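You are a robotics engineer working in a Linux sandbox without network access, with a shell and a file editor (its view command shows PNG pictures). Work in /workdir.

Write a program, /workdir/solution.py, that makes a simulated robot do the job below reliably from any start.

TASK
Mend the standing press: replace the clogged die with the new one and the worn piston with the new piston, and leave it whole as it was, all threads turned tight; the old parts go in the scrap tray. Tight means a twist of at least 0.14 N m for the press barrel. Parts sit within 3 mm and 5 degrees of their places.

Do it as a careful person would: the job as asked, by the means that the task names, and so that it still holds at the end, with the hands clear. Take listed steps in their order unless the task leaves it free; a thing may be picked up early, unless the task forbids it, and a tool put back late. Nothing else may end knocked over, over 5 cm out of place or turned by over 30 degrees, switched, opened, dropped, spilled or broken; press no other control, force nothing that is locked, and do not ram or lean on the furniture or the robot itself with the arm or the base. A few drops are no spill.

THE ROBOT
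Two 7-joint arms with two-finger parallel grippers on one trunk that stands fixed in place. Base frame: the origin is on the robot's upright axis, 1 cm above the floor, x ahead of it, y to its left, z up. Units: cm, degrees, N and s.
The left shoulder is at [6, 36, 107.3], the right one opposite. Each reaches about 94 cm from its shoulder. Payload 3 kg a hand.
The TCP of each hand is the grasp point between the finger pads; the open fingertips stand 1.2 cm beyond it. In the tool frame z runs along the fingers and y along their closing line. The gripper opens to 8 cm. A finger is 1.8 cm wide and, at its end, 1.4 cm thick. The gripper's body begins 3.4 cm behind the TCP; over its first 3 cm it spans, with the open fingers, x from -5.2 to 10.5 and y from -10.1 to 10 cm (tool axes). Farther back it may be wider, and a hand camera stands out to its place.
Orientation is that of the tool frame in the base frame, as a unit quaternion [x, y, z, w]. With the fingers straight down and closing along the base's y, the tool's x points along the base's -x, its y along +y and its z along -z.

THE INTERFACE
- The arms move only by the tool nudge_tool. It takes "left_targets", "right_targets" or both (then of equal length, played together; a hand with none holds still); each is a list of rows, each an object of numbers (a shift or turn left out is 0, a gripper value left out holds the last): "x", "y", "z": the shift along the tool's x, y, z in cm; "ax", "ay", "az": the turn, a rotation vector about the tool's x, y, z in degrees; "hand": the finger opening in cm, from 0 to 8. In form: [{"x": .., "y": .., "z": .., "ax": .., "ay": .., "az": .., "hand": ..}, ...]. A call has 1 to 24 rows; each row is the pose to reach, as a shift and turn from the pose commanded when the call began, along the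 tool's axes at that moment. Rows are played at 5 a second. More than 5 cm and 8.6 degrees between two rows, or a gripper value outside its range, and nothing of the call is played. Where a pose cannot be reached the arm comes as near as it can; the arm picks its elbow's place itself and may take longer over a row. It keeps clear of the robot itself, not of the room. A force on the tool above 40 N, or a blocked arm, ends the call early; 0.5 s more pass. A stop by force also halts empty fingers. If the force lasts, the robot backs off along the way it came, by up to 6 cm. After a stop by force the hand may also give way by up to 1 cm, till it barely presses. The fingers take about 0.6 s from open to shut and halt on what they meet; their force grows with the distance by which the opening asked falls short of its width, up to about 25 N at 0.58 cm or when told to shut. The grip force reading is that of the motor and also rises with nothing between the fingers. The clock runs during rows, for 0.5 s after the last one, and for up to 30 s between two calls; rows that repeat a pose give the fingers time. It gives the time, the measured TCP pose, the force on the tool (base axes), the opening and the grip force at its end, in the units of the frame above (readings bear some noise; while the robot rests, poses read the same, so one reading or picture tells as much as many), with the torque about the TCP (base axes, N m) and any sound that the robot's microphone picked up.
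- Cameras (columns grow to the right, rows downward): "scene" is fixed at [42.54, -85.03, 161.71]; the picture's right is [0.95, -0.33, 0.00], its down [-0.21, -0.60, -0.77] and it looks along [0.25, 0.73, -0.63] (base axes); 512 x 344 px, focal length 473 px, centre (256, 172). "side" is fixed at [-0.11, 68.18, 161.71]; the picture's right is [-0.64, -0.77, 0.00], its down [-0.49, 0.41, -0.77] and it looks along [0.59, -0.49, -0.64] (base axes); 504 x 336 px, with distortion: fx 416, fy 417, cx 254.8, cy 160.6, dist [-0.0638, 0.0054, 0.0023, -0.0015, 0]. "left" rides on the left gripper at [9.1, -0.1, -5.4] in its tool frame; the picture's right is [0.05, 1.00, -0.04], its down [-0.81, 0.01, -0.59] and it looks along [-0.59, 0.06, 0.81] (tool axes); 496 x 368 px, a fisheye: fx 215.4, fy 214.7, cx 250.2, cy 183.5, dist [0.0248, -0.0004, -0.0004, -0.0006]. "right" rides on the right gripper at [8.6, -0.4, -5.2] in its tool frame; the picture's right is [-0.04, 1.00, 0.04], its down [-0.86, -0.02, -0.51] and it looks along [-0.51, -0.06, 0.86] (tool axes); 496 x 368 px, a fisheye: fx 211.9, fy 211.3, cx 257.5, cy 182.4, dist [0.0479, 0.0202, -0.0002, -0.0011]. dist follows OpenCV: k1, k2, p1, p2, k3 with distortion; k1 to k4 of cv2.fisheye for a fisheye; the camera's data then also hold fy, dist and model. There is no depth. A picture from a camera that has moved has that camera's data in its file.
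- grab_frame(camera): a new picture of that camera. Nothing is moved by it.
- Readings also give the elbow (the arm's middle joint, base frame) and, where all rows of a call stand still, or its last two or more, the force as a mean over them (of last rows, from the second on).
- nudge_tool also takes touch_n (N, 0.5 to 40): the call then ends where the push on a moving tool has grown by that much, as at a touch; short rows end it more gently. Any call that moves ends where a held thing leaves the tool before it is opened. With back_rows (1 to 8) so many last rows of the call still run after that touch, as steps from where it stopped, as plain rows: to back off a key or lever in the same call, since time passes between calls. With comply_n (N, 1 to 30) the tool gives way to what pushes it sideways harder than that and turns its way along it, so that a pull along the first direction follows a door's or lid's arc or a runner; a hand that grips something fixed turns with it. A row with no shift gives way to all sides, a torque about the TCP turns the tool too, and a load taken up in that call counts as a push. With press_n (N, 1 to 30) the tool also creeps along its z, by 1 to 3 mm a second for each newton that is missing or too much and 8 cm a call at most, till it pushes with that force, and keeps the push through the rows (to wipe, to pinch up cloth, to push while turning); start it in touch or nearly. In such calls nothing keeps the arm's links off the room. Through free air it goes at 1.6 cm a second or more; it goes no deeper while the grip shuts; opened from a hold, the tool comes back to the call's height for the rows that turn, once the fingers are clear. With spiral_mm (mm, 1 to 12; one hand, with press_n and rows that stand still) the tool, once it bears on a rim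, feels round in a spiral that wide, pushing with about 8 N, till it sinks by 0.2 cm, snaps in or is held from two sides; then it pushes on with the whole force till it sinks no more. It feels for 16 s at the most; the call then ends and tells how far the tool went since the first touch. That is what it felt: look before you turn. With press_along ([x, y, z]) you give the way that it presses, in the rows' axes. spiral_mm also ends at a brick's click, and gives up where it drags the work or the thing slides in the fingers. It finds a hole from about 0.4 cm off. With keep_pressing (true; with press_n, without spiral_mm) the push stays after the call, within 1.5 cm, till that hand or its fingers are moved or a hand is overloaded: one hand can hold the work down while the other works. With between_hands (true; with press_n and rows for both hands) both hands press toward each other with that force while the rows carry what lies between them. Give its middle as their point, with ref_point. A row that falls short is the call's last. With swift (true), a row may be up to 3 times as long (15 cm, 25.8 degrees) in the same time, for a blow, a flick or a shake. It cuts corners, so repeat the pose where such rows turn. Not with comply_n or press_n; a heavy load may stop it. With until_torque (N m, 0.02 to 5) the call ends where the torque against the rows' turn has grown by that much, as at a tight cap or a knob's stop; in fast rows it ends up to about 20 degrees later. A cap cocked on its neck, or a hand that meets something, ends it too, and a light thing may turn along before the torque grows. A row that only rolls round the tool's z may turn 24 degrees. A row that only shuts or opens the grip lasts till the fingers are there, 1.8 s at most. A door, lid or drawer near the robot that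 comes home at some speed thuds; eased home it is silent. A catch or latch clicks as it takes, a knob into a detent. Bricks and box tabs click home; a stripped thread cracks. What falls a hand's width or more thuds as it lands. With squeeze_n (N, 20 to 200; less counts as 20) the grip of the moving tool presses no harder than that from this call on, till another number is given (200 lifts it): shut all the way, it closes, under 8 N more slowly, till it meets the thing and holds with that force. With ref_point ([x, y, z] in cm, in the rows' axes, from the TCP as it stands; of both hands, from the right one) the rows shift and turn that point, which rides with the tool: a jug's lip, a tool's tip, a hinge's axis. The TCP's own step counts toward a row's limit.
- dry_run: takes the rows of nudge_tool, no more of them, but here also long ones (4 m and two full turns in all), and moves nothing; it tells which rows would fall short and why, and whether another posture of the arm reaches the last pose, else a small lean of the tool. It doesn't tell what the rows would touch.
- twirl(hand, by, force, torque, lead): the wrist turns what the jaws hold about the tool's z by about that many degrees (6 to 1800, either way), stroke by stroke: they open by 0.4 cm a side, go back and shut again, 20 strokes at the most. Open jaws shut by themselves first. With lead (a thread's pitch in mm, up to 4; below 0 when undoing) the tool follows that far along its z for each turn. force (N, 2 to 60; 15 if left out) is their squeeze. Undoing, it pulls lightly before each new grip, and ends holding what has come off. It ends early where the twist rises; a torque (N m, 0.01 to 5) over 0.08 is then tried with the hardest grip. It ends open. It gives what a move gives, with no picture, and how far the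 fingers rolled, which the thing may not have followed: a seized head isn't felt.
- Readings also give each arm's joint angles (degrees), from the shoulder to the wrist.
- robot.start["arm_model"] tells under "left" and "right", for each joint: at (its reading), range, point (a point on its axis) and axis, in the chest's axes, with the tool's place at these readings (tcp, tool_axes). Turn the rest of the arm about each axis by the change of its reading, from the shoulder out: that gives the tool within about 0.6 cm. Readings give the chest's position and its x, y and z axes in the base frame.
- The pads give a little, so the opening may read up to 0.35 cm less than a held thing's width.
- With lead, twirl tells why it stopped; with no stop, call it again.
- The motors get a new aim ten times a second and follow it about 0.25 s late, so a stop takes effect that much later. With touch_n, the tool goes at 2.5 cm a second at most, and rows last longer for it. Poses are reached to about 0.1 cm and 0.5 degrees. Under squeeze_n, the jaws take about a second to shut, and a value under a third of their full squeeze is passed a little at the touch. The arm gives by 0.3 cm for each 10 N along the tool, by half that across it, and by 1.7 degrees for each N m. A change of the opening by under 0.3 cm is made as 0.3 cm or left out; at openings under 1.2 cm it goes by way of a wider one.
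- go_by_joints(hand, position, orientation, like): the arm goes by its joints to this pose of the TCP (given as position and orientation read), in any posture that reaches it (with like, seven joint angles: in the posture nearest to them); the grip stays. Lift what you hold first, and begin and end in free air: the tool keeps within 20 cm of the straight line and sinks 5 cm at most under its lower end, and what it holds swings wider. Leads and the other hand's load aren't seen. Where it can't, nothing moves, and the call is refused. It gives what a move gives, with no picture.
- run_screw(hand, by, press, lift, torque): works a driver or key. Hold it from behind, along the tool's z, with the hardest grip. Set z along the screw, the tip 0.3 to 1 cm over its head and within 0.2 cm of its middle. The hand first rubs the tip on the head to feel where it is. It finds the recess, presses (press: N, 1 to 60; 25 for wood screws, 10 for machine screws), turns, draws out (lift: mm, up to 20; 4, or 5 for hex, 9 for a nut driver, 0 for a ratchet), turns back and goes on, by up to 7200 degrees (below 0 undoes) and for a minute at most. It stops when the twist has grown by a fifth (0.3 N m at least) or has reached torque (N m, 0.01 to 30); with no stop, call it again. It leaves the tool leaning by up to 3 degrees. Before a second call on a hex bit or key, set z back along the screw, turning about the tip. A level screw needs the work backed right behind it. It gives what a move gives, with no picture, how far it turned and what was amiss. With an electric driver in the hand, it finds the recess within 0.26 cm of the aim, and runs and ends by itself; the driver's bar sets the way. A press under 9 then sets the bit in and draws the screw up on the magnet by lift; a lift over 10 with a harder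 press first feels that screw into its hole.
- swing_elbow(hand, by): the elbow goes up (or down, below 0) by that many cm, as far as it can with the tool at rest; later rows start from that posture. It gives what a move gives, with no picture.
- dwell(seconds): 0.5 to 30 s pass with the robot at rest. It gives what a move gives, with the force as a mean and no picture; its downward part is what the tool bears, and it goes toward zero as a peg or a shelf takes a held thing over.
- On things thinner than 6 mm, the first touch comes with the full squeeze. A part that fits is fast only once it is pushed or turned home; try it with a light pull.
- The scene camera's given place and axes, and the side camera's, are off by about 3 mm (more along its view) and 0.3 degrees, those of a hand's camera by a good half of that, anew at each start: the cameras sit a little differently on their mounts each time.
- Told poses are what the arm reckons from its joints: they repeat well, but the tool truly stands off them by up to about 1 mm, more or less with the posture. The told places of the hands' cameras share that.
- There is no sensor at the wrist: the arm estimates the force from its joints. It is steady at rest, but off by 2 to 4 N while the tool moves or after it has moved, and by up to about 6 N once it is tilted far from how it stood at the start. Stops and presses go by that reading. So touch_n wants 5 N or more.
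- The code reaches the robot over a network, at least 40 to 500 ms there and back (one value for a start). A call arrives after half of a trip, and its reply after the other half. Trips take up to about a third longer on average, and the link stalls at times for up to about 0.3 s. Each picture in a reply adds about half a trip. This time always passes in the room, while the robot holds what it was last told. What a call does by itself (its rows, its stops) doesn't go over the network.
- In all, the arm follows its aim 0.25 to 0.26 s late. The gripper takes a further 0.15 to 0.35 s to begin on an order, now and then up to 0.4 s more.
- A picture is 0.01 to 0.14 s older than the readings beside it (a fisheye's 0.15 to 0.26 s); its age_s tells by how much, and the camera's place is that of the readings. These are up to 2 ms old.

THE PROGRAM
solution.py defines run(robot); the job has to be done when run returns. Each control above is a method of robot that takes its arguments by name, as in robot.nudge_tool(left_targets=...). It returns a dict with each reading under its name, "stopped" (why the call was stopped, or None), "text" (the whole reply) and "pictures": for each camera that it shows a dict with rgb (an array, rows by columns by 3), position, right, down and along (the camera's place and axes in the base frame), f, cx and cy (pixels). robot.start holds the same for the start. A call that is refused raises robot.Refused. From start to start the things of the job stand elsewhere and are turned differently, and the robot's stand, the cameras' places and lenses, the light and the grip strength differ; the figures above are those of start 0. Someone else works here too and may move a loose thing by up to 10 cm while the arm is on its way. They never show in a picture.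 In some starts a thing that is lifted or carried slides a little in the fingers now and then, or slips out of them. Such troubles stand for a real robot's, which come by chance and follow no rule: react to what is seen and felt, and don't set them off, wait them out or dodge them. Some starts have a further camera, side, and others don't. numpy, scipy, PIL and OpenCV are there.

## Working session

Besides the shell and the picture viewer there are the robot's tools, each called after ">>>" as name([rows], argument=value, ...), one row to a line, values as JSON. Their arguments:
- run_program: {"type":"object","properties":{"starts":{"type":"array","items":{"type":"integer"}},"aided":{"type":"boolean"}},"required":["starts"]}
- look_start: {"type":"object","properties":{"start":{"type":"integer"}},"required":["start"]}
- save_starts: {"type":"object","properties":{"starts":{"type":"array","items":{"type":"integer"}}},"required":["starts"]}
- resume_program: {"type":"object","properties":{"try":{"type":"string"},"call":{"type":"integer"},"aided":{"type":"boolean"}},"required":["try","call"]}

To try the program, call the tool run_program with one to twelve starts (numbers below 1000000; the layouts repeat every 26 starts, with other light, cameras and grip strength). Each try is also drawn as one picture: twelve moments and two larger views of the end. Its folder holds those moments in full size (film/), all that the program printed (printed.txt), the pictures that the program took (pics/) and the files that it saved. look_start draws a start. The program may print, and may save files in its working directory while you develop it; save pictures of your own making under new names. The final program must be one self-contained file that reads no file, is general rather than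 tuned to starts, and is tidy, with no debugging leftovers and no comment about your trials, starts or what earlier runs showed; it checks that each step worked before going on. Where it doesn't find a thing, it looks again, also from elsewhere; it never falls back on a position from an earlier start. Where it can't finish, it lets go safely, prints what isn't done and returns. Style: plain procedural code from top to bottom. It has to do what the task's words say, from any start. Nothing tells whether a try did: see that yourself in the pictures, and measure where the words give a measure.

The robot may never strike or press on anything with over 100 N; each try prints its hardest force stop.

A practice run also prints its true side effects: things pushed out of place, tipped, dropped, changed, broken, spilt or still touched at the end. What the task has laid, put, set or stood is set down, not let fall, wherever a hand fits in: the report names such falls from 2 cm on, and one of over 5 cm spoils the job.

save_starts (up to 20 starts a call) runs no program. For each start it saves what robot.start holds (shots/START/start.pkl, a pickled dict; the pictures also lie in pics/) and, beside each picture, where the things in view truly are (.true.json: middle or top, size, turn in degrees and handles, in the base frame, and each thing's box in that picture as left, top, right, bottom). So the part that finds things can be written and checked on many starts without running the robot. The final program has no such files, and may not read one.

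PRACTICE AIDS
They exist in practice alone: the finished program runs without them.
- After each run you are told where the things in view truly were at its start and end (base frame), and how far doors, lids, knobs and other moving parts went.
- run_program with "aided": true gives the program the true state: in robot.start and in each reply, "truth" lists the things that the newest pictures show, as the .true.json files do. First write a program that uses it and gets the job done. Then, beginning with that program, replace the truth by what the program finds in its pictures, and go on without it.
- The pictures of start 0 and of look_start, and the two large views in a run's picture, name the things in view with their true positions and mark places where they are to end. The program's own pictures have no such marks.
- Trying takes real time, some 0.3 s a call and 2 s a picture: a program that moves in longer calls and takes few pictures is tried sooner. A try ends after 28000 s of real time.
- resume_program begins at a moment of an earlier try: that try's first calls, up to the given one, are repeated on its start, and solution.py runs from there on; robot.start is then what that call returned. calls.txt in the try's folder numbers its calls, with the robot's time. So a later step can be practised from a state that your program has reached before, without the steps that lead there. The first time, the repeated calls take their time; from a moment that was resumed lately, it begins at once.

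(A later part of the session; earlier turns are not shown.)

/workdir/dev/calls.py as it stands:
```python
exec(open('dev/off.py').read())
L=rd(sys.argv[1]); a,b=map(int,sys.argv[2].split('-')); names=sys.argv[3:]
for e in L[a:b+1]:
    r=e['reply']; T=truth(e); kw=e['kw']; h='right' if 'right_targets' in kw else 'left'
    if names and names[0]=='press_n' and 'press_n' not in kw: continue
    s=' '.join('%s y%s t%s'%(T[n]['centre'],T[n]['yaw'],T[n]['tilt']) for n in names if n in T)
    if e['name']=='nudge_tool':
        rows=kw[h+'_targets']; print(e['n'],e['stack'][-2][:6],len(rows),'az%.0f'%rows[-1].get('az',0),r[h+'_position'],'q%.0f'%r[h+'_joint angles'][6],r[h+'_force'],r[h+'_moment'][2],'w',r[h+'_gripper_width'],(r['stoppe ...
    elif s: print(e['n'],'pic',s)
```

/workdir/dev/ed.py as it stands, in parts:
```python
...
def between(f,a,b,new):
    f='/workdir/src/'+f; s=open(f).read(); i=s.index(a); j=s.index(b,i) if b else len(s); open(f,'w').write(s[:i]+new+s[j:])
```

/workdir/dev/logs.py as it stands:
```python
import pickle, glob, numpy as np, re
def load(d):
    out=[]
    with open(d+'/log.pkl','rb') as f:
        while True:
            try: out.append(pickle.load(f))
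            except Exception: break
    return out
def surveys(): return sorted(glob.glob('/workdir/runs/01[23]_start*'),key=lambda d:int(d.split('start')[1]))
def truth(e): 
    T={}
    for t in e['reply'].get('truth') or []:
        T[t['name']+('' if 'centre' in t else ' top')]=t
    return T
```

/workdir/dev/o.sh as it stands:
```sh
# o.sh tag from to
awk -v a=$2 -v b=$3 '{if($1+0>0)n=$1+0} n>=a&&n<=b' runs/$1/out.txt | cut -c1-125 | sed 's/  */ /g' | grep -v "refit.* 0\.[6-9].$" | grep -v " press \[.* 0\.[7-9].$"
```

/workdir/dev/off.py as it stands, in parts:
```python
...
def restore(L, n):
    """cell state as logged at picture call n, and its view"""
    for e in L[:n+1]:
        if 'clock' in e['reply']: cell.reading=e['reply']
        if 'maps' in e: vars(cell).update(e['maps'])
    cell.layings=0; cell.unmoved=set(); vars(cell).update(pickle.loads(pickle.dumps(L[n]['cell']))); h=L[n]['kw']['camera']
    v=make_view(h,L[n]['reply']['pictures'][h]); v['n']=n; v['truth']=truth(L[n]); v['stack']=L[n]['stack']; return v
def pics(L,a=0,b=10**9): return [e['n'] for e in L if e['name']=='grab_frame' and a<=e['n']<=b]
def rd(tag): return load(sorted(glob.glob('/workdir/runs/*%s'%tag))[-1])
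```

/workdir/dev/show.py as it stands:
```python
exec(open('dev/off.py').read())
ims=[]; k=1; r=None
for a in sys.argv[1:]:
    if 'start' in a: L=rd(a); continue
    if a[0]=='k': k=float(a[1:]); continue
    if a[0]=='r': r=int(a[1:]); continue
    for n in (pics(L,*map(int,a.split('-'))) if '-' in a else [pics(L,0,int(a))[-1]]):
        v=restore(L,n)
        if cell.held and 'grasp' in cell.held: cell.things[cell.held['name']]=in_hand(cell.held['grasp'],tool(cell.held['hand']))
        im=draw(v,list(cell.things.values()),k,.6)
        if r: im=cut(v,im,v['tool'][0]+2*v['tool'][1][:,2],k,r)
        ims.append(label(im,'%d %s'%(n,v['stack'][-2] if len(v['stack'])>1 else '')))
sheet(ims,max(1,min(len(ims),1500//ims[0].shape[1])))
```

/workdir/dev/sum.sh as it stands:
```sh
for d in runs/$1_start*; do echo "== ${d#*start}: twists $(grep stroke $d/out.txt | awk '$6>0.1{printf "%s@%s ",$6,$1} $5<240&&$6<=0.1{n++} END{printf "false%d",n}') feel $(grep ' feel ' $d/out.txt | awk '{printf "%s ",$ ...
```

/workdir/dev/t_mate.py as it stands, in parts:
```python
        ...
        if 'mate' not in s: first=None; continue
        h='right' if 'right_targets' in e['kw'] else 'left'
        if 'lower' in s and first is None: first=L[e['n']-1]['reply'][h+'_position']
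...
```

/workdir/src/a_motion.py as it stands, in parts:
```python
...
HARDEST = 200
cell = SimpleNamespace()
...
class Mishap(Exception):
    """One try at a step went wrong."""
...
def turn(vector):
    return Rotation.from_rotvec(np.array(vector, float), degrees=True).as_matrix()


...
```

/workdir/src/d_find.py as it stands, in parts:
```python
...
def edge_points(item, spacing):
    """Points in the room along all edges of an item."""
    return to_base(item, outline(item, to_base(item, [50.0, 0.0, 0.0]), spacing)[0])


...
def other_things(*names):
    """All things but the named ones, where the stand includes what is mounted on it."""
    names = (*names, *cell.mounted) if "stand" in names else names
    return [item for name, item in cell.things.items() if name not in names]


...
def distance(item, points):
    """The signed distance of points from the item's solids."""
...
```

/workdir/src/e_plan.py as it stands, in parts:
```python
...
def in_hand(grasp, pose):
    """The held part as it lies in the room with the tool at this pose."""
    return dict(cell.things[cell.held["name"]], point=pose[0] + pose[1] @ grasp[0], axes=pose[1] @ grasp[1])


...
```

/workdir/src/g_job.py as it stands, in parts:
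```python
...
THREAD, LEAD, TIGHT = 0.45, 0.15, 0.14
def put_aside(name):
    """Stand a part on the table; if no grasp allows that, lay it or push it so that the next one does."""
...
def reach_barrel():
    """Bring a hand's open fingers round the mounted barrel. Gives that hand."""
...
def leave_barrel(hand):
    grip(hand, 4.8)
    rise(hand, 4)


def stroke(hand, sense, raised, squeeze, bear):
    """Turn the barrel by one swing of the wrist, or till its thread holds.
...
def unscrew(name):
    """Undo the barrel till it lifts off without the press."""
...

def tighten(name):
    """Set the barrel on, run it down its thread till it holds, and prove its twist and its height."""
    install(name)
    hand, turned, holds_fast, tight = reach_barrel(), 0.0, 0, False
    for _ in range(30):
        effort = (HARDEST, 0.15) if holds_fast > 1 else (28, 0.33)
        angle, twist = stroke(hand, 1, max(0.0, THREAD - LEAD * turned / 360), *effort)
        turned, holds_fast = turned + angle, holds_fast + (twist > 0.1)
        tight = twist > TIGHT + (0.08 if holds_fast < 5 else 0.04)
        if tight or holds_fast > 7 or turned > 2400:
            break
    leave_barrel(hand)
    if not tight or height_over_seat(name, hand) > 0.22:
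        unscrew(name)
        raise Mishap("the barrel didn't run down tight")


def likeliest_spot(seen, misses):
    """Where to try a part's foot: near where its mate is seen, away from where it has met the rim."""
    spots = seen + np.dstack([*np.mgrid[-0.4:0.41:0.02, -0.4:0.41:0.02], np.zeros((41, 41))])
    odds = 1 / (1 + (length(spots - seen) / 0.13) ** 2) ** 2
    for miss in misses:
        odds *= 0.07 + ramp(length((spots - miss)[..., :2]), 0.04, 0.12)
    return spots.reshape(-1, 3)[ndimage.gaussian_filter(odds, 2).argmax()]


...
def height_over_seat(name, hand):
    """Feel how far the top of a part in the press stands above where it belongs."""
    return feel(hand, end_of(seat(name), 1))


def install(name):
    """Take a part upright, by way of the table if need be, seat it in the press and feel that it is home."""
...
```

```bash
cd /workdir && sh dev/sum.sh 028 2>&1 | cut -c1-200; grep -h "DRY\|STOP" runs/028_*/out.txt | cut -c1-260
```

```text
== 249: twists 0.27@489 false5 feel -0.38 0.01 -0.00 0.03 0.01  pecks 3 3 3 3 bumps 
   87 put_aside bar: lifting the bar was stopped ( the held thing left the tool; the commanded pose is now the 
== 250: twists 0.26@442 false0 feel 0.08 -0.00 -0.02 0.00 0.00  pecks 3 3 3 3 bumps 
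== 252: twists 0.15@145 0.22@451 0.17@461 0.24@471 false4 feel 0.27 -0.03 -0.04 0.01 -0.01  pecks 3 2 3 3 bumps 
== 253: twists 0.35@470 false5 feel 0.11 -0.02 -0.03 0.01 -0.02  pecks 3 2 3 3 bumps 
== 255: twists 0.20@512 0.23@529 false0 feel 0.00 -0.05 -0.06 0.00 -0.04  pecks 3 3 3 3 bumps 
   271 scrap clogged die: lifting the clogged die was stopped ( the held thing left the tool; the commanded pose
== 256: twists 0.17@490 0.21@530 0.27@542 false9 feel -0.14 -0.03 -0.02 -0.01 0.07  pecks 3 2 3 3 bumps 
   587 install new piston: the wrist can't get to the new piston that way
   605 install new piston: the right hand stopped on its way ( the held thing left the tool; the commanded pose 
== 257: twists 0.32@626 false1 feel 0.25 -0.02 -0.01 -0.01 0.01  pecks 3 0 2 3 0 3 bumps 
   323 tighten barrel: the left hand stopped on its way ( the held thing left the tool; the commanded pose is no
   353 tighten barrel: not seen in place: bar
   412 tighten barrel: the wrist can't get to the barrel that way
   674 install bar: the left hand stopped on its way ( the held thing left the tool; the commanded pose is now t
== 258: twists 0.23@243 0.11@492 0.21@505 0.37@515 false5 feel 0.10 0.01 0.00 0.00 0.01  pecks 3 2 3 3 bumps 
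== 259: twists 0.18@519 0.18@532 0.53@545 false5 feel -0.02 -0.02 -0.02 -0.00 0.00  pecks 3 2 3 3 bumps 
   343 tighten barrel: not seen in place: barrel
== 260: twists 0.18@515 0.21@526 0.52@538 false9 feel 0.05 -0.02 -0.00 0.02 0.02  pecks 3 0 2 3 3 bumps 
== 261: twists 0.42@466 false5 feel -0.07 -0.03 -0.03 -0.01 0.01  pecks 3 2 3 3 bumps 
== 263: twists 0.21@441 0.11@463 0.15@476 0.18@486 0.17@497 0.17@507 0.16@520 0.18@531 0.18@932 0.30@943 false2 feel 0.20 -0.02 -0.04 -0.02 -0.02  pecks 3 2 24 2 3 3 bumps 
   644 tighten barrel: the barrel didn't run down tight
   989 install bar: not seen in place: bar
   1013 install bar: the hand met something on its way to the bar
   1040 install bar: the hand met something on its way to the bar
   1067 install bar: the bar had to be pushed free
87   STOP stopped in row 6 (left hand): the held thing left the tool; the commanded pose is now the measured one ['put_aside', 'transfer', 'pick', 'draw_out', 'move', 'play']
271   STOP stopped in row 7 (left hand): the held thing left the tool; the commanded pose is now the measured one ['scrap', 'put_aside', 'transfer', 'pick', 'draw_out', 'move', 'play']
321   DRY left hand would fall short: row 10, 11 (row 10: joint 2, 7 at its end (1 is at the shoulder); short by 0.2 cm and 61.0 degrees; another posture of the arm reaches the last pose)
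587   DRY right hand would fall short: row 10, 11, 12 (row 10: joint 7 at its end (1 is at the shoulder); short by 0.7 cm and 35.0 degrees; another posture of the arm reaches the last pose)
605   STOP stopped in row 8 (right hand): the held thing left the tool; the commanded pose is now the measured one ['install', 'put_aside', 'transfer', 'set_down', 'travel', 'fly', 'move', 'play']
246   STOP stopped in row 7 (left hand): the force on the tool passed its limit at 40 N (the readings are from after the stop); the commanded pose is now the measured one ['put_aside', 'transfer', 'set_down', 'lower', 'move', 'play']
323   STOP stopped in row 3 (left hand): the held thing left the tool; the commanded pose is now the measured one ['tighten', 'install', 'mate', 'travel', 'fly', 'move', 'play']
412   DRY left hand would fall short: row 10, 11 (row 10: joint 2, 7 at its end (1 is at the shoulder); short by 0.3 cm and 80.0 degrees; another posture of the arm reaches the last pose)
674   STOP stopped in row 6 (left hand): the held thing left the tool; the commanded pose is now the measured one ['install', 'mate', 'travel', 'fly', 'move', 'play']
```

```bash
cd /workdir && sh dev/o.sh 028_start257 225 256; python dev/calls.py 028_start257 238-250 | cut -c1-200; echo; sh dev/o.sh 028_start263 325 950 | grep -v "lower\|stand True\|refit" | head -70
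```

```text
227 stroke left -> 240 0.01
233 grasp [-0. 0. 3.76] p0.2 w3.33
239 == put_aside barrel t405
239 == set_down t405
243 check_grasp -> 0.00
243 grasp [-0. 0. 3.76] p0.2 w3.33
246 STOP stopped in row 7 (left hand): the force on the tool passed its limit at 40 N (the readings are from after the stop
246 lower left -> -0.01
252 == scrap clogged die t425
252 == pick clogged die right lean0 c2.2 t425
238 recove 2 az0 [59.75, 14.86, 90.66] q-41 [-0.1, -0.5, -3.8] -0.2 w 3.33  
239 move 1 az0 [59.76, 14.88, 91.2] q-41 [0.4, 0.4, -3.9] -0.25 w 3.33  
240 move 4 az-26 [69.98, 16.04, 91.23] q-20 [-0.4, -0.9, -1.8] -0.08 w 3.33  
241 move 3 az0 [70.02, 16.07, 85.28] q-20 [0.1, -0.7, -1.6] -0.06 w 3.33  
244 move 1 az0 [69.97, 15.97, 84.14] q-20 [-0.4, 1.1, -2.0] -0.14 w 3.33  
245 move 12 az-0 [70.03, 16.03, 81.63] q-19 [-0.1, -1.0, -1.4] 0.01 w 3.33  
246 move 17 az0 [70.01, 16.03, 81.18] q-19 [0.4, -0.8, -2.1] 0.09 w 3.33 ped in row 7 
247 releas 2 az0 [70.01, 16.03, 81.18] q-19 [-0.4, 0.8, -0.3] 0.09 w 3.93  
248 releas 2 az0 [70.01, 16.03, 81.17] q-19 [-0.4, 0.9, -0.2] 0.09 w 4.82  
249 move 6 az0 [70.04, 16.04, 85.18] q-19 [-0.4, 0.1, -0.2] -0.14 w 4.82  

327 grasp [0. 0. 3.37] p0.1 w2.83
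329 == mate barrel t538
333 check_grasp -> 0.00
333 grasp [0. 0. 3.37] p0.1 w2.83
367 stroke left -> 150 0.04
382 stroke left -> 240 0.00
399 stroke left -> 240 0.01
415 stroke left -> 240 0.03
430 stroke left -> 240 -0.03
441 stroke left -> 60 0.21
451 stroke left -> 0 0.09
463 stroke left -> 0 0.11
476 stroke left -> 0 0.15
486 stroke left -> 0 0.18
497 stroke left -> 0 0.17
507 stroke left -> 0 0.17
520 stroke left -> 0 0.16
531 stroke left -> 0 0.18
534 == unscrew barrel t815
555 stroke left -> 240 0.02
570 stroke left -> 240 -0.00
586 stroke left -> 240 0.01
603 stroke left -> 240 0.01
620 stroke left -> 240 -0.02
635 stroke left -> 240 0.01
641 grasp [-0.01 0. 3.22] p0.0 w2.88
tighten barrel: the barrel didn't run down tight
647 == tighten barrel t969
647 == install barrel t969
647 == mate barrel t969
649 check_grasp -> 0.00
649 grasp [-0.01 0. 3.22] p0.0 w2.88
695 check_grasp -> 0.00
695 grasp [-0.01 0. 3.22] p0.0 w2.88
750 check_grasp -> 0.00
750 grasp [-0.01 0. 3.22] p0.0 w2.88
798 == put_aside barrel t1160
798 == set_down t1160
802 check_grasp -> 0.00
802 grasp [-0.01 0. 3.22] p0.0 w2.88
811 == pick barrel left lean0 c0.0 t1182
819 grasp [0.02 0. 3.45] p0.0 w2.83
821 == mate barrel t1196
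825 check_grasp -> 0.00
825 grasp [0.02 0. 3.45] p0.0 w2.83
861 stroke left -> 240 0.01
878 stroke left -> 240 -0.03
892 stroke left -> 240 0.01
905 stroke left -> 240 0.01
919 stroke left -> 240 0.02
932 stroke left -> 90 0.18
943 stroke left -> 0 0.30
950 feel left -> -0.04
```

```bash
cd /workdir && sh dev/o.sh 028_start263 436 535 | grep "stand\|stroke" | tr '\n' ';' ; echo; python - <<'E'
exec(open('dev/off.py').read())
L=rd('028_start263')
for a,b in ((432,532),(921,944)):
  out=''
  for e in L[a:b]:
    r=e['reply'];kw=e['kw']
    if e['name']!='nudge_tool': continue
    rows=kw['left_targets']
    if 'press_n' in kw or e['stack'][-2:]==['stroke','grip']:
        out+='[az%.0f p%.0f q%.0f fz%.1f m%.2f ff%.0f z%.2f%s] '%(rows[-1].get('az',0),kw.get('press_n',0),r['left_joint angles'][6],r['left_force'][2],r['left_moment'][2],r['left_finger_force'],r['left_position'][2],'S' if r['stopped'] else '')
        if 'press_n' not in kw: print(e['n'],out); out=''
E
```

```text
441 stand True [-0.02 -0.01] -0.5;441 stroke left -> 60 0.21;451 stroke left -> 0 0.09;463 stand True [ 0.04 -0.03] 2.2;463 stroke left -> 0 0.11;476 stand True [-0. 0.02] 0.0;476 stroke left -> 0 0.15;486 stand True [ 0.03 -0.05] -0.2;486 stroke left -> 0 0.18;497 stand True [ 0.03 -0.02] -0.3;497 stroke left -> 0 0.17;507 stand True [ 0.05 -0.01] -0.2;507 stroke left -> 0 0.17;520 stand True [ 0.05 -0.03] -0.2;520 stroke left -> 0 0.16;531 stand True [0.02 0.04] -0.6;531 stroke left -> 0 0.18;
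439 [az0 p8 q78 fz7.9 m-0.03 ff25 z85.71] [az30 p8 q50 fz9.6 m-0.09 ff25 z85.70] [az30 p8 q23 fz9.1 m-0.01 ff24 z85.69] [az30 p8 q-0 fz1.0 m-0.07 ff24 z85.57S] [az12 p8 q-11 fz7.0 m0.14 ff25 z85.45] [az0 p0 q-11 fz-0.3 m-0.07 ff0 z85.45] 
451 [az0 p8 q77 fz8.3 m-0.17 ff26 z85.66] [az30 p8 q76 fz0.6 m-0.07 ff26 z85.62S] [az12 p8 q65 fz8.7 m0.05 ff26 z85.50] [az0 p0 q65 fz1.1 m-0.04 ff0 z85.50] 
461 [az0 p8 q78 fz8.7 m-0.03 ff25 z85.70] [az30 p8 q76 fz1.6 m-0.03 ff25 z85.65S] [az12 p8 q66 fz7.1 m0.17 ff24 z85.53] [az0 p0 q66 fz1.4 m0.06 ff0 z85.53] 
474 [az0 p5 q77 fz6.0 m-0.17 ff33 z85.71] [az30 p5 q76 fz-0.3 m-0.06 ff32 z85.69S] [az12 p5 q66 fz2.8 m0.10 ff32 z85.66] [az0 p0 q65 fz0.8 m-0.05 ff0 z85.52] 
484 [az0 p5 q77 fz4.5 m-0.13 ff32 z85.80] [az30 p5 q77 fz0.9 m0.02 ff31 z85.78S] [az12 p5 q66 fz4.0 m0.11 ff32 z85.75] [az0 p0 q66 fz0.3 m-0.07 ff0 z85.66] 
495 [az0 p5 q78 fz4.3 m-0.07 ff32 z85.75] [az30 p5 q77 fz0.1 m-0.05 ff32 z85.72S] [az12 p5 q66 fz6.1 m0.02 ff32 z85.69] [az0 p0 q66 fz1.9 m-0.15 ff0 z85.69] 
505 [az0 p5 q77 fz4.5 m0.02 ff32 z85.77] [az30 p5 q77 fz0.0 m-0.02 ff32 z85.75S] [az12 p5 q66 fz6.5 m0.10 ff32 z85.72] [az0 p0 q66 fz2.0 m-0.07 ff0 z85.71] 
518 [az0 p5 q78 fz4.7 m-0.09 ff32 z85.71] [az30 p5 q76 fz0.2 m-0.04 ff32 z85.68S] [az12 p5 q66 fz4.8 m0.10 ff32 z85.64] [az0 p0 q65 fz0.7 m-0.06 ff0 z85.64] 
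529 [az0 p5 q78 fz4.6 m-0.07 ff32 z85.75] [az30 p5 q76 fz0.4 m-0.17 ff33 z85.72S] [az12 p5 q66 fz4.8 m0.09 ff32 z85.70] [az0 p0 q66 fz0.8 m-0.09 ff0 z85.70] 
930 [az0 p8 q77 fz8.4 m-0.07 ff25 z85.74] [az30 p8 q50 fz5.2 m0.12 ff26 z85.69] [az30 p8 q23 fz6.7 m0.16 ff26 z85.42] [az30 p8 q-4 fz8.5 m0.04 ff26 z85.42] [az30 p8 q-20 fz2.3 m-0.05 ff25 z85.43S] [az12 p8 q-31 fz6.9 m0.03 ff26 z85.45] [az0 p0 q-31 fz0.4 m-0.15 ff0 z85.44] 
941 [az0 p8 q77 fz7.9 m-0.12 ff26 z85.68] [az30 p8 q64 fz1.2 m-0.21 ff23 z85.51S] [az12 p8 q54 fz8.4 m0.16 ff25 z85.44] [az0 p0 q54 fz0.6 m-0.14 ff0 z85.43] 
```

```bash
cd /workdir && sh dev/o.sh 028_start263 636 835 | awk '{printf "%s;", $0}' | sed 's/ lower left ->//g' | cut -c1-1500; echo; python - <<'E'
exec(open('dev/off.py').read())
L=rd('028_start263')
for e in L[333:345]+L[636:668]+L[825:836]:
    r=e['reply']
    if e['name']=='nudge_tool' and ('sink' in e['stack'] or 'comes_free' in e['stack']): print(e['n'],e['stack'][-4:-1],r['left_position'],r['left_force'],bool(r['stopped']))
E
```

```text
641 grasp [-0.01 0. 3.22] p0.0 w2.88;tighten barrel: the barrel didn't run down tight;647 == tighten barrel t969;647 == install barrel t969;647 == mate barrel t969;649 check_grasp -> 0.00;649 grasp [-0.01 0. 3.22] p0.0 w2.88;649 stand True [ 0.09 -0.05] -0.1;652 -0.01;659 -0.04;666 -0.01;669 -0.01;676 -0.03;680 -0.03;683 -0.06;690 -0.06;695 check_grasp -> 0.00;695 grasp [-0.01 0. 3.22] p0.0 w2.88;695 stand True [ 0.01 -0. ] -0.0;702 -0.04;706 -0.03;712 -0.05;718 -0.05;724 -0.05;731 -0.05;737 -0.07;744 -0.03;750 check_grasp -> 0.00;750 grasp [-0.01 0. 3.22] p0.0 w2.88;750 stand True [0.01 0.01] 0.0;753 -0.04;760 -0.06;764 -0.06;771 -0.06;778 -0.06;785 -0.05;788 -0.06;795 -0.02;798 == put_aside barrel t1160;798 == set_down t1160;802 check_grasp ->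 0.00;802 grasp [-0.01 0. 3.22] p0.0 w2.88;805 0.03;811 == pick barrel left lean0 c0.0 t1182;819 grasp [0.02 0. 3.45] p0.0 w2.83;821 == mate barrel t1196;825 check_grasp -> 0.00;825 grasp [0.02 0. 3.45] p0.0 w2.83;825 stand True [-0.02 0.01] -0.0;832 -0.36;833 -0.07;

340 ['sink', 'lower', 'move'] [61.95, 11.94, 86.06] [0.5, 0.6, 2.9] False
341 ['sink', 'lower', 'move'] [61.95, 11.94, 86.05] [1.6, 0.2, 0.8] True
636 ['comes_free', 'regrip_barrel', 'move'] [61.96, 11.77, 85.78] [1.1, 3.2, 1.2] False
637 ['unscrew', 'comes_free', 'regrip_barrel'] [62.01, 11.87, 85.68] [0.8, 0.9, 0.0] False
638 ['comes_free', 'regrip_barrel', 'settle'] [62.12, 11.84, 85.96] [1.2, 1.3, -0.4] False
639 ['unscrew', 'comes_free', 'regrip_barrel'] [62.13, 11.85, 85.97] [1.3, 1.9, -0.8] False
642 ['unscrew', 'comes_free', 'move'] [62.11, 11.86, 86.61] [2.1, 2.0, -0.7] False
652 ['sink', 'lower', 'move'] [62.26, 11.81, 86.25] [1.6, 0.7, -0.7] True
659 ['sink', 'lower', 'move'] [62.12, 11.81, 86.22] [2.0, -1.1, 1.0] True
666 ['sink', 'lower', 'move'] [62.28, 11.94, 86.25] [1.5, 0.9, 2.1] True
832 ['sink', 'lower', 'move'] [62.17, 11.86, 86.13] [-2.4, 1.9, 0.6] True
833 ['sink', 'lower', 'move'] [62.17, 11.86, 86.13] [-1.6, 1.5, 0.9] True
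```

```bash
cd /workdir && sh dev/o.sh 028_start256 548 700 | grep -v "stand True\|refit\|check_grasp" | head -48; python dev/calls.py 028_start256 598-607 | cut -c1-150
```

```text
548 lower left -> -0.02
549 feel left -> -0.02
550 == install new piston t889
550 == put_aside new piston t889
550 == pick new piston left lean5 c10.7 t889
560 grasp [1.53 0. 0.84] p-90.0 w2.27
562 == set_down t909
562 == set_down t909
564 grasp [1.53 0. 0.84] p-90.0 w2.27
567 lower left -> 0.00
584 locate new piston -> [68.05 19.98 74.53] t86 0.80
585 == put_aside new piston t943
585 == pick new piston right lean36 c8.3 t943
587 DRY right hand would fall short: row 10, 11, 12 (row 10: joint 7 at its end (1 is at the shoulder); short by 0.7 cm and
install new piston: the wrist can't get to the new piston that way
588 == install new piston t956
588 == put_aside new piston t956
588 == pick new piston right lean26 c9.6 t956
598 grasp [-2.45 -0. 1.81] p-60.1 w2.88
600 == set_down t979
603 grasp [-2.55 0. 1.59] p-65.4 w2.88
604 == set_down t985
605 STOP stopped in row 8 (right hand): the held thing left the tool; the commanded pose is now the measured one ['install'
install new piston: the right hand stopped on its way (stopped in row 8 (right hand): the held thing left the tool; the comma
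608 == seek new piston t991
618 locate new piston -> [68.47 11.78 74.65] t87 0.77
629 locate new piston -> [68.49 11.79 74.61] t86 0.80
630 == install new piston t1034
630 == put_aside new piston t1034
630 == pick new piston left lean4 c11.6 t1034
638 grasp [-1.51 0. 0.88] p90.1 w2.24
640 == set_down t1055
640 == set_down t1055
642 grasp [-1.51 0. 0.88] p90.1 w2.24
645 lower left -> 0.09
660 locate new piston -> [68.03 18. 74.58] t85 0.80
661 == put_aside new piston t1088
661 == pick new piston right lean45 c7.4 t1088
674 grasp [ 1.82 -0. 2.58] p40.2 w2.91
676 == set_down t1119
679 grasp [ 1.82 -0. 2.58] p40.2 w2.91
682 lower right -> 0.06
688 == pick new piston left lean0 c0.0 t1138
699 grasp [0. 0. 3.28] p0.0 w2.91
599 move 7 az0 [65.87, 18.27, 77.59] q-18 [-1.1, 2.4, 0.5] -0.2 w 2.88  
601 move 19 az-103 [65.67, 12.23, 83.76] q-72 [-0.1, 1.0, 2.1] -0.1 w 2.88  
605 move 24 az150 [66.2, 13.1, 82.46] q-33 [1.7, 2.2, 2.6] -0.07 w 0.0 ped in row 8 
606 recove 2 az0 [66.19, 13.09, 82.44] q-33 [1.7, 1.3, 3.0] -0.01 w 0.0  
607 move 9 az0 [66.2, 13.09, 88.44] q-36 [0.0, 0.7, 4.0] -0.02 w 0.0  
```

```bash
cd /workdir && grep -h "check_grasp" runs/026_start256/out.txt runs/028_start256/out.txt | awk '{printf "%s:%s ",$1,$NF}'; echo; grep -h -A3 "pick new piston .* lean[1-9][0-9]" runs/02[3-8]_*/out.txt | grep " grasp" | awk '{$1="";print}' | sed 's/  */ /g' | sort | awk '{printf "%s;",$0}'; python dev/show.py 028_start256 k1.5 r185 598 603 >/dev/null; ls v/a.png
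```

```text
96:0.15 121:0.00 251:0.00 277:0.00 308:0.00 334:0.00 383:0.00 512:0.00 560:0.00 599:0.00 626:0.00 659:0.00 102:0.00 126:0.00 269:0.00 295:0.00 327:0.00 350:0.19 385:0.00 564:0.00 603:0.51 642:0.00 679:0.05 705:0.00 735:0.00 
 grasp [ 1.49 -0. 1.15] p-100.0 w2.21; grasp [ 1.78 -0. 2.56] p40.1 w2.82; grasp [ 1.82 -0. 2.58] p40.2 w2.91; grasp [ 1.86 -0. 2.72] p39.8 w3.01; grasp [ 1.87 -0. 2.69] p39.9 w3.02; grasp [ 1.9 -0. 2.69] p40.0 w3.01; grasp [-1.49 0. 1.1 ] p99.8 w2.21; grasp [-1.5 -0. 1.16] p100.0 w2.21; grasp [-2.45 -0. 1.81] p-60.1 w2.88; grasp [-2.54 -0. -0.05] p-109.9 w2.78; grasp [-2.54 -0. 1.87] p-70.0 w2.81; grasp [-2.56 0. 1.87] p-70.1 w2.78; grasp [-2.57 0. 1.85] p-69.9 w2.78; grasp [-2.58 0. 1.8 ] p-70.1 w2.78; grasp [-2.58 0. 1.82] p-70.1 w2.78; grasp [-2.58 0. 1.86] p-70.0 w2.78; grasp [-2.58 0. 1.88] p-70.1 w2.78; grasp [-2.59 0. 1.76] p-70.4 w2.78; grasp [-2.59 0. 1.79] p-70.0 w2.78; grasp [-2.6 -0. 1.87] p-69.9 w2.81; grasp [-2.61 -0. 1.85] p-69.8 w2.78; grasp [-2.61 0. 1.78] p-70.0 w2.78; grasp [-2.61 0. 1.86] p-69.8 w2.78; grasp [-2.62 0. 1.77] p-70.0 w2.78; grasp [-2.62 0. 1.77] p-70.1 w2.78; grasp [-2.63 0. 1.8 ] p-70.0 w2.78; grasp [-2.63 0. 1.8 ] p-70.0 w2.78; grasp [-2.64 -0. 1.79] p-70.1 w2.78; grasp [-2.64 0. 1.81] p-70.2 w2.78; grasp [0.5 0. 3.35] p9.9 w3.14; grasp [0.53 0. 3.46] p10.1 w3.11; grasp [1.58 0. 2.5 ] p40.6 w2.91; grasp [1.72 0. 2.57] p39.7 w2.86; grasp [1.75 0. 2.51] p40.1 w2.83; grasp [1.76 0. 2.55] p40.2 w2.85; grasp [1.76 0. 2.58] p39.7 w2.84; grasp [1.78 0. 2.48] p40.0 w2.83; grasp [1.8 0. 2.67] p39.7 w3.01; grasp [1.86 0. 2.54] p40.0 w2.91; grasp [1.89 0. 2.72] p40.0 w3.04; grasp [1.92 0. 2.73] p40.1 w3.04;v/a.png
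```

View /workdir/v/a.png

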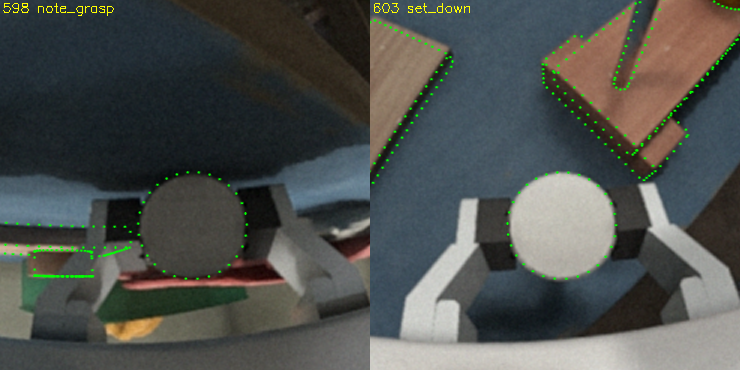

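```bash
cd /workdir && python - <<'E'
exec(open('dev/off.py').read())
L=rd('028_start256'); restore(L,603)
r=L[602]['reply']; p=np.array(r['right_position']); A=Rotation.from_quat(r['right_orientation']).as_matrix()
print(L[604]['name'], L[604]['reply']['text'][:80])
for k,row in enumerate(L[605]['kw']['right_targets'][:12]):
    pose=p+A@[row[c] for c in 'xyz'], A@turn([row['a'+c] for c in 'xyz'])
    E=edge_points(in_hand(cell.held['grasp'],pose),0.4)
    print(k+1,round(E[:,2].min()-cell.table,1),round(min(distance(o,E).min() for o in other_things('new piston')),1),end=' | ')
print(); print(r['right_joint angles'],L[605]['reply']['right_joint angles'],L[605]['reply']['text'][-200:])
E
```

```text
dry_run every row is in reach
1 3.7 5.3 | 2 3.5 6.0 | 3 3.4 6.4 | 4 3.3 6.3 | 5 3.3 6.4 | 6 3.3 6.4 | 7 3.4 6.4 | 8 3.5 6.4 | 9 3.6 6.3 | 10 3.8 6.3 | 11 3.9 6.3 | 12 4.1 6.3 | 
[77.5, 73.9, -47.0, 65.8, -17.6, 58.2, -72.2] [76.4, 73.7, -47.9, 66.3, -4.2, 52.4, -32.9] t position: [-0.0, -0.0, 107.31]
chest axes: [[1.0, 0.0, 0.0], [0.0, 1.0, 0.0], [0.0, 0.0, 1.0]]
stopped in row 8 (right hand): the held thing left the tool; the commanded pose is now the measured one
```

```bash
cd /workdir && grep -h " stroke " runs/02[3-8]_*/out.txt | awk '$5==240{n++;s+=$6;q+=$6*$6; if($6>m)m=$6} END{print n,s/n,sqrt(q/n-(s/n)^2),m}'; python - <<'E'
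exec(open('/workdir/dev/ed.py').read())
between('g_job.py','def tighten(name):','def likeliest_spot','''def proven_tight(twists):
    """Whether the latest twists show the thread tight. The more of them agree, the less margin they need."""
    return any(np.mean(twists[-count:]) > TIGHT + 0.01 + 0.07 / count for count in range(1, len(twists) + 1))


def tighten(name):
    """Set the barrel on, run it down its thread till it holds, and prove its twist and its height."""
    install(name)
    hand, turned, twists = reach_barrel(), 0.0, []
    for _ in range(30):
        effort = (HARDEST, 0.15) if len(twists) > 1 else (28, 0.33)
        angle, twist = stroke(hand, 1, max(0.0, THREAD - LEAD * turned / 360), *effort)
        turned += angle
        if twist > 0.1:
            twists.append(twist)
        if proven_tight(twists) or len(twists) > 7 or turned > 2400:
            break
    leave_barrel(hand)
    if not proven_tight(twists) or height_over_seat(name, hand) > 0.22:
        unscrew(name)
        put_aside(name)
        raise Mishap("the barrel didn't run down tight")


''')
E
grep -n -B2 -A3 "def likeliest_spot" src/g_job.py; cat dev/ed.py
```

```text
581 0.00800344 0.033171 0.31
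346-
347-
348:def likeliest_spot(seen, misses):
349-    """Where to try a part's foot: near where its mate is seen, away from where it has met the rim."""
350-    spots = seen + np.dstack([*np.mgrid[-0.4:0.41:0.02, -0.4:0.41:0.02], np.zeros((41, 41))])
351-    odds = 1 / (1 + (length(spots - seen) / 0.13) ** 2) ** 2
def sub(f,a,b,cnt=1):
    f='/workdir/src/'+f; s=open(f).read(); assert a in s,(f,a); open(f,'w').write(s.replace(a,b,cnt))
def between(f,a,b,new):
    f='/workdir/src/'+f; s=open(f).read(); i=s.index(a); j=s.index(b,i) if b else len(s); open(f,'w').write(s[:i]+new+s[j:])
```

```bash
cd /workdir && grep -h " stroke " runs/02[3-8]_*/out.txt | awk '$5==240{print $6}' | sort -g | uniq -c | awk '{printf "%s:%s ",$2,$1}'; echo; for d in runs/02[3-8]_start*; do [ -f $d/out.txt ] && awk '/== tighten/{on=1} on&&/ stroke /&&$6>0.1{printf "%s ",$6} END{printf "| "}' $d/out.txt; done
```

```text
-0.10:1 -0.08:1 -0.07:2 -0.06:2 -0.05:2 -0.04:17 -0.03:40 -0.02:49 -0.01:72 -0.00:58 0.00:22 0.01:105 0.02:80 0.03:57 0.04:42 0.05:13 0.06:5 0.07:2 0.08:5 0.10:2 0.23:2 0.27:1 0.31:1 
0.26 | | 0.17 0.19 0.31 | 0.16 0.11 0.13 0.27 | 0.24 | 0.13 0.19 0.22 0.18 0.27 | 0.21 0.12 0.30 | 0.18 0.26 | 0.18 0.14 0.32 | 0.28 | 0.19 0.34 | 0.25 | 0.14 0.16 0.13 0.20 0.21 | 0.19 0.19 0.27 | 0.16 0.32 | 0.21 0.30 | 0.11 0.15 0.17 0.14 0.19 | 0.17 0.20 0.34 | 0.16 0.17 0.27 | 0.23 | 0.32 | | 0.27 | 0.16 0.18 0.19 0.16 0.21 | 0.24 | 0.23 | 0.17 0.14 0.22 0.20 0.21 | 0.28 | 0.26 | 0.19 0.16 0.38 | 0.19 0.29 | 0.27 | 0.22 0.21 0.34 | 0.20 0.17 0.13 0.12 0.20 | 0.29 | 0.31 | 0.25 | 0.31 | 0.21 0.17 0.16 0.18 0.15 0.19 | 0.24 | 0.23 | 0.25 | 0.27 | 0.29 | 0.22 0.24 | 0.27 | 0.18 0.34 | 0.17 0.12 0.18 0.16 0.27 | 0.27 | 0.26 | 0.22 0.17 0.24 | 0.35 | 0.20 0.23 | 0.17 0.21 0.27 | 0.32 | 0.11 0.21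 0.37 | 0.18 0.18 0.53 | 0.18 0.21 0.52 | 0.42 | 0.21 0.11 0.15 0.18 0.17 0.17 0.16 0.18 0.18 0.30 | 
```

```bash
cd /workdir && python - <<'E'
exec(open('/workdir/dev/ed.py').read())
between('g_job.py','def proven_tight','def tighten(name):','''def proven_tight(twists):
    """Whether one twist is well over the measure, or, after five tries, the best three are over it."""
    return max(twists, default=0) > TIGHT + 0.08 or len(twists) > 4 and np.mean(sorted(twists)[-3:]) > TIGHT + 0.03


''')
E
sh dev/o.sh 028_start263 975 1110 | grep -v "stand True\|refit\|check_grasp" | head -40; python dev/calls.py 028_start263 1013-1022 | cut -c1-150;  python dev/show.py 028_start263 k1.5 r185 1018 1045 >/dev/null
```

```text
976 lower left -> -0.05
983 lower left -> -0.02
984 feel left -> -0.02
985 == install bar t1443
985 == pick bar left lean0 c1.5 t1443
install bar: not seen in place: bar
990 == seek bar t1450
1000 locate bar -> [81.9 10.41 75.5 ] t0 0.91
1009 locate bar -> [81.9 10.45 75.5 ] t0 0.89
1010 == install bar t1502
1010 == pick bar left lean0 c10.7 t1502
install bar: the hand met something on its way to the bar
1017 == seek bar t1538
1027 locate bar -> [81.91 10.43 75.5 ] t0 0.88
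1036 locate bar -> [81.91 10.45 75.5 ] t0 0.91
1037 == install bar t1591
1037 == pick bar left lean0 c14.7 t1591
install bar: the hand met something on its way to the bar
1044 == seek bar t1628
1054 locate bar -> [81.91 10.42 75.5 ] t0 0.89
1063 locate bar -> [81.9 10.44 75.5 ] t0 0.91
1064 == install bar t1682
1064 == put_aside bar t1682
1064 == pick bar left lean15 c9.4 t1682
1064 == shove bar t1682
1067 lower left -> -0.05
install bar: the bar had to be pushed free
1071 == seek bar t1727
1080 locate bar -> [85.05 8.05 75.5 ] t0 0.90
1091 locate bar -> [85.07 8.06 75.5 ] t0 0.91
1092 == install bar t1781
1092 == put_aside bar t1781
1092 == pick bar left lean15 c13.3 t1781
1103 grasp [-2.56 0. 1.84] p14.8 w2.70
1105 == set_down t1832
1110 grasp [-2.48 -0. 2.05] p17.7 w2.70
1014 move 1 az-0 [79.77, 12.11, 79.27] q-18 [0.0, 0.6, 1.7] -0.17 w 4.97  
1015 move 16 az0 [79.95, 12.13, 78.14] q-18 [1.8, 1.3, 0.7] -0.12 w 4.97 ped in row 1 
1016 move 6 az0 [79.8, 12.09, 82.13] q-18 [-0.7, 1.3, -0.5] -0.03 w 4.97  
1017 views_ 2 az0 [79.8, 12.09, 82.14] q-18 [-0.8, 1.6, -0.7] -0.02 w 7.97  
1018 move 5 az-9 [78.38, 12.43, 94.81] q-10 [-0.2, 0.9, -0.4] -0.12 w 7.97  
1021 move 22 az150 [77.93, 10.53, 94.85] q-150 [0.3, -0.1, 0.1] -0.05 w 7.97  
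```

```bash
cd /workdir && python - <<'E'
exec(open('dev/off.py').read())
L=rd('028_start263')
for n in (1011,1014,1015,1038,1041,1042):
    r=L[n]['reply']; print(n,L[n]['name'],r['left_position'],r['left_joint angles'],r['left_force'],r['stopped'])
print([n for n in pics(L) if 1005<n<1050])
E
python dev/show.py 028_start263 k1.5 r185 1013 1020 1023 >/dev/null
```

```text
1011 nudge_tool [79.85, 12.08, 80.25] [13.8, 62.9, 7.0, 59.6, -7.3, 57.6, -17.9] [2.4, 0.1, 1.2] None
1014 nudge_tool [79.77, 12.11, 79.27] [13.9, 63.9, 6.8, 59.3, -7.3, 57.0, -17.7] [0.0, 0.6, 1.7] None
1015 nudge_tool [79.95, 12.13, 78.14] [13.9, 66.2, 6.8, 56.5, -7.2, 57.9, -18.0] [1.8, 1.3, 0.7] stopped in row 10 (left hand): the force on the tool changed by as much as was asked; the commanded pose now lies on the row's line, as far along as the tool got
1038 nudge_tool [79.82, 12.13, 80.31] [14.3, 63.2, 6.2, 58.9, -6.8, 58.4, -17.9] [0.4, 1.0, 1.4] None
1041 nudge_tool [79.88, 12.14, 79.24] [14.3, 64.5, 6.2, 58.0, -6.7, 57.9, -18.1] [0.5, 0.3, 0.9] None
1042 nudge_tool [79.95, 12.07, 78.16] [14.3, 65.9, 6.2, 57.1, -6.7, 57.3, -18.2] [1.4, 0.0, 0.9] stopped in row 9 (left hand): the force on the tool changed by as much as was asked; the commanded pose now lies on the row's line, as far along as the tool got
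[1006, 1009, 1013, 1020, 1023, 1027, 1030, 1033, 1036, 1040, 1047]
```

View /workdir/v/a.png

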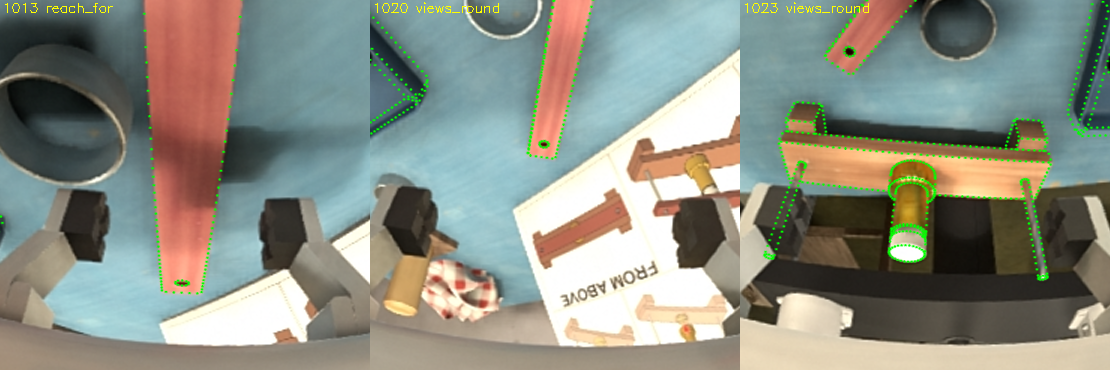

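```bash
cd /workdir && ls shots | wc -l; python - <<'E'
import json,glob,os
for d in sorted(glob.glob('/workdir/shots/*'),key=lambda s:int(os.path.basename(s))):
    T={}
    for f in glob.glob(d+'/**/*.true.json',recursive=True):
        j=json.load(open(f)); j=j if isinstance(j,list) else j.get('things',j.get('truth',[]))
        for t in j:
            if 'tilt' in t: T[t['name']]=t['tilt']
    print(os.path.basename(d),T.get('new die'),T.get('new piston'),end=' | ')
E
```

```text
26
0 0 0 | 1 0 0 | 2 0 87 | 3 0 0 | 4 0 87 | 5 0 0 | 6 0 0 | 7 0 0 | 8 0 0 | 9 0 0 | 10 0 87 | 11 0 0 | 12 0 0 | 13 0 0 | 14 0 0 | 15 0 0 | 16 0 0 | 17 0 87 | 18 0 0 | 19 0 0 | 20 31 87 | 21 0 0 | 22 0 87 | 23 0 0 | 24 0 0 | 25 0 0 | 
```

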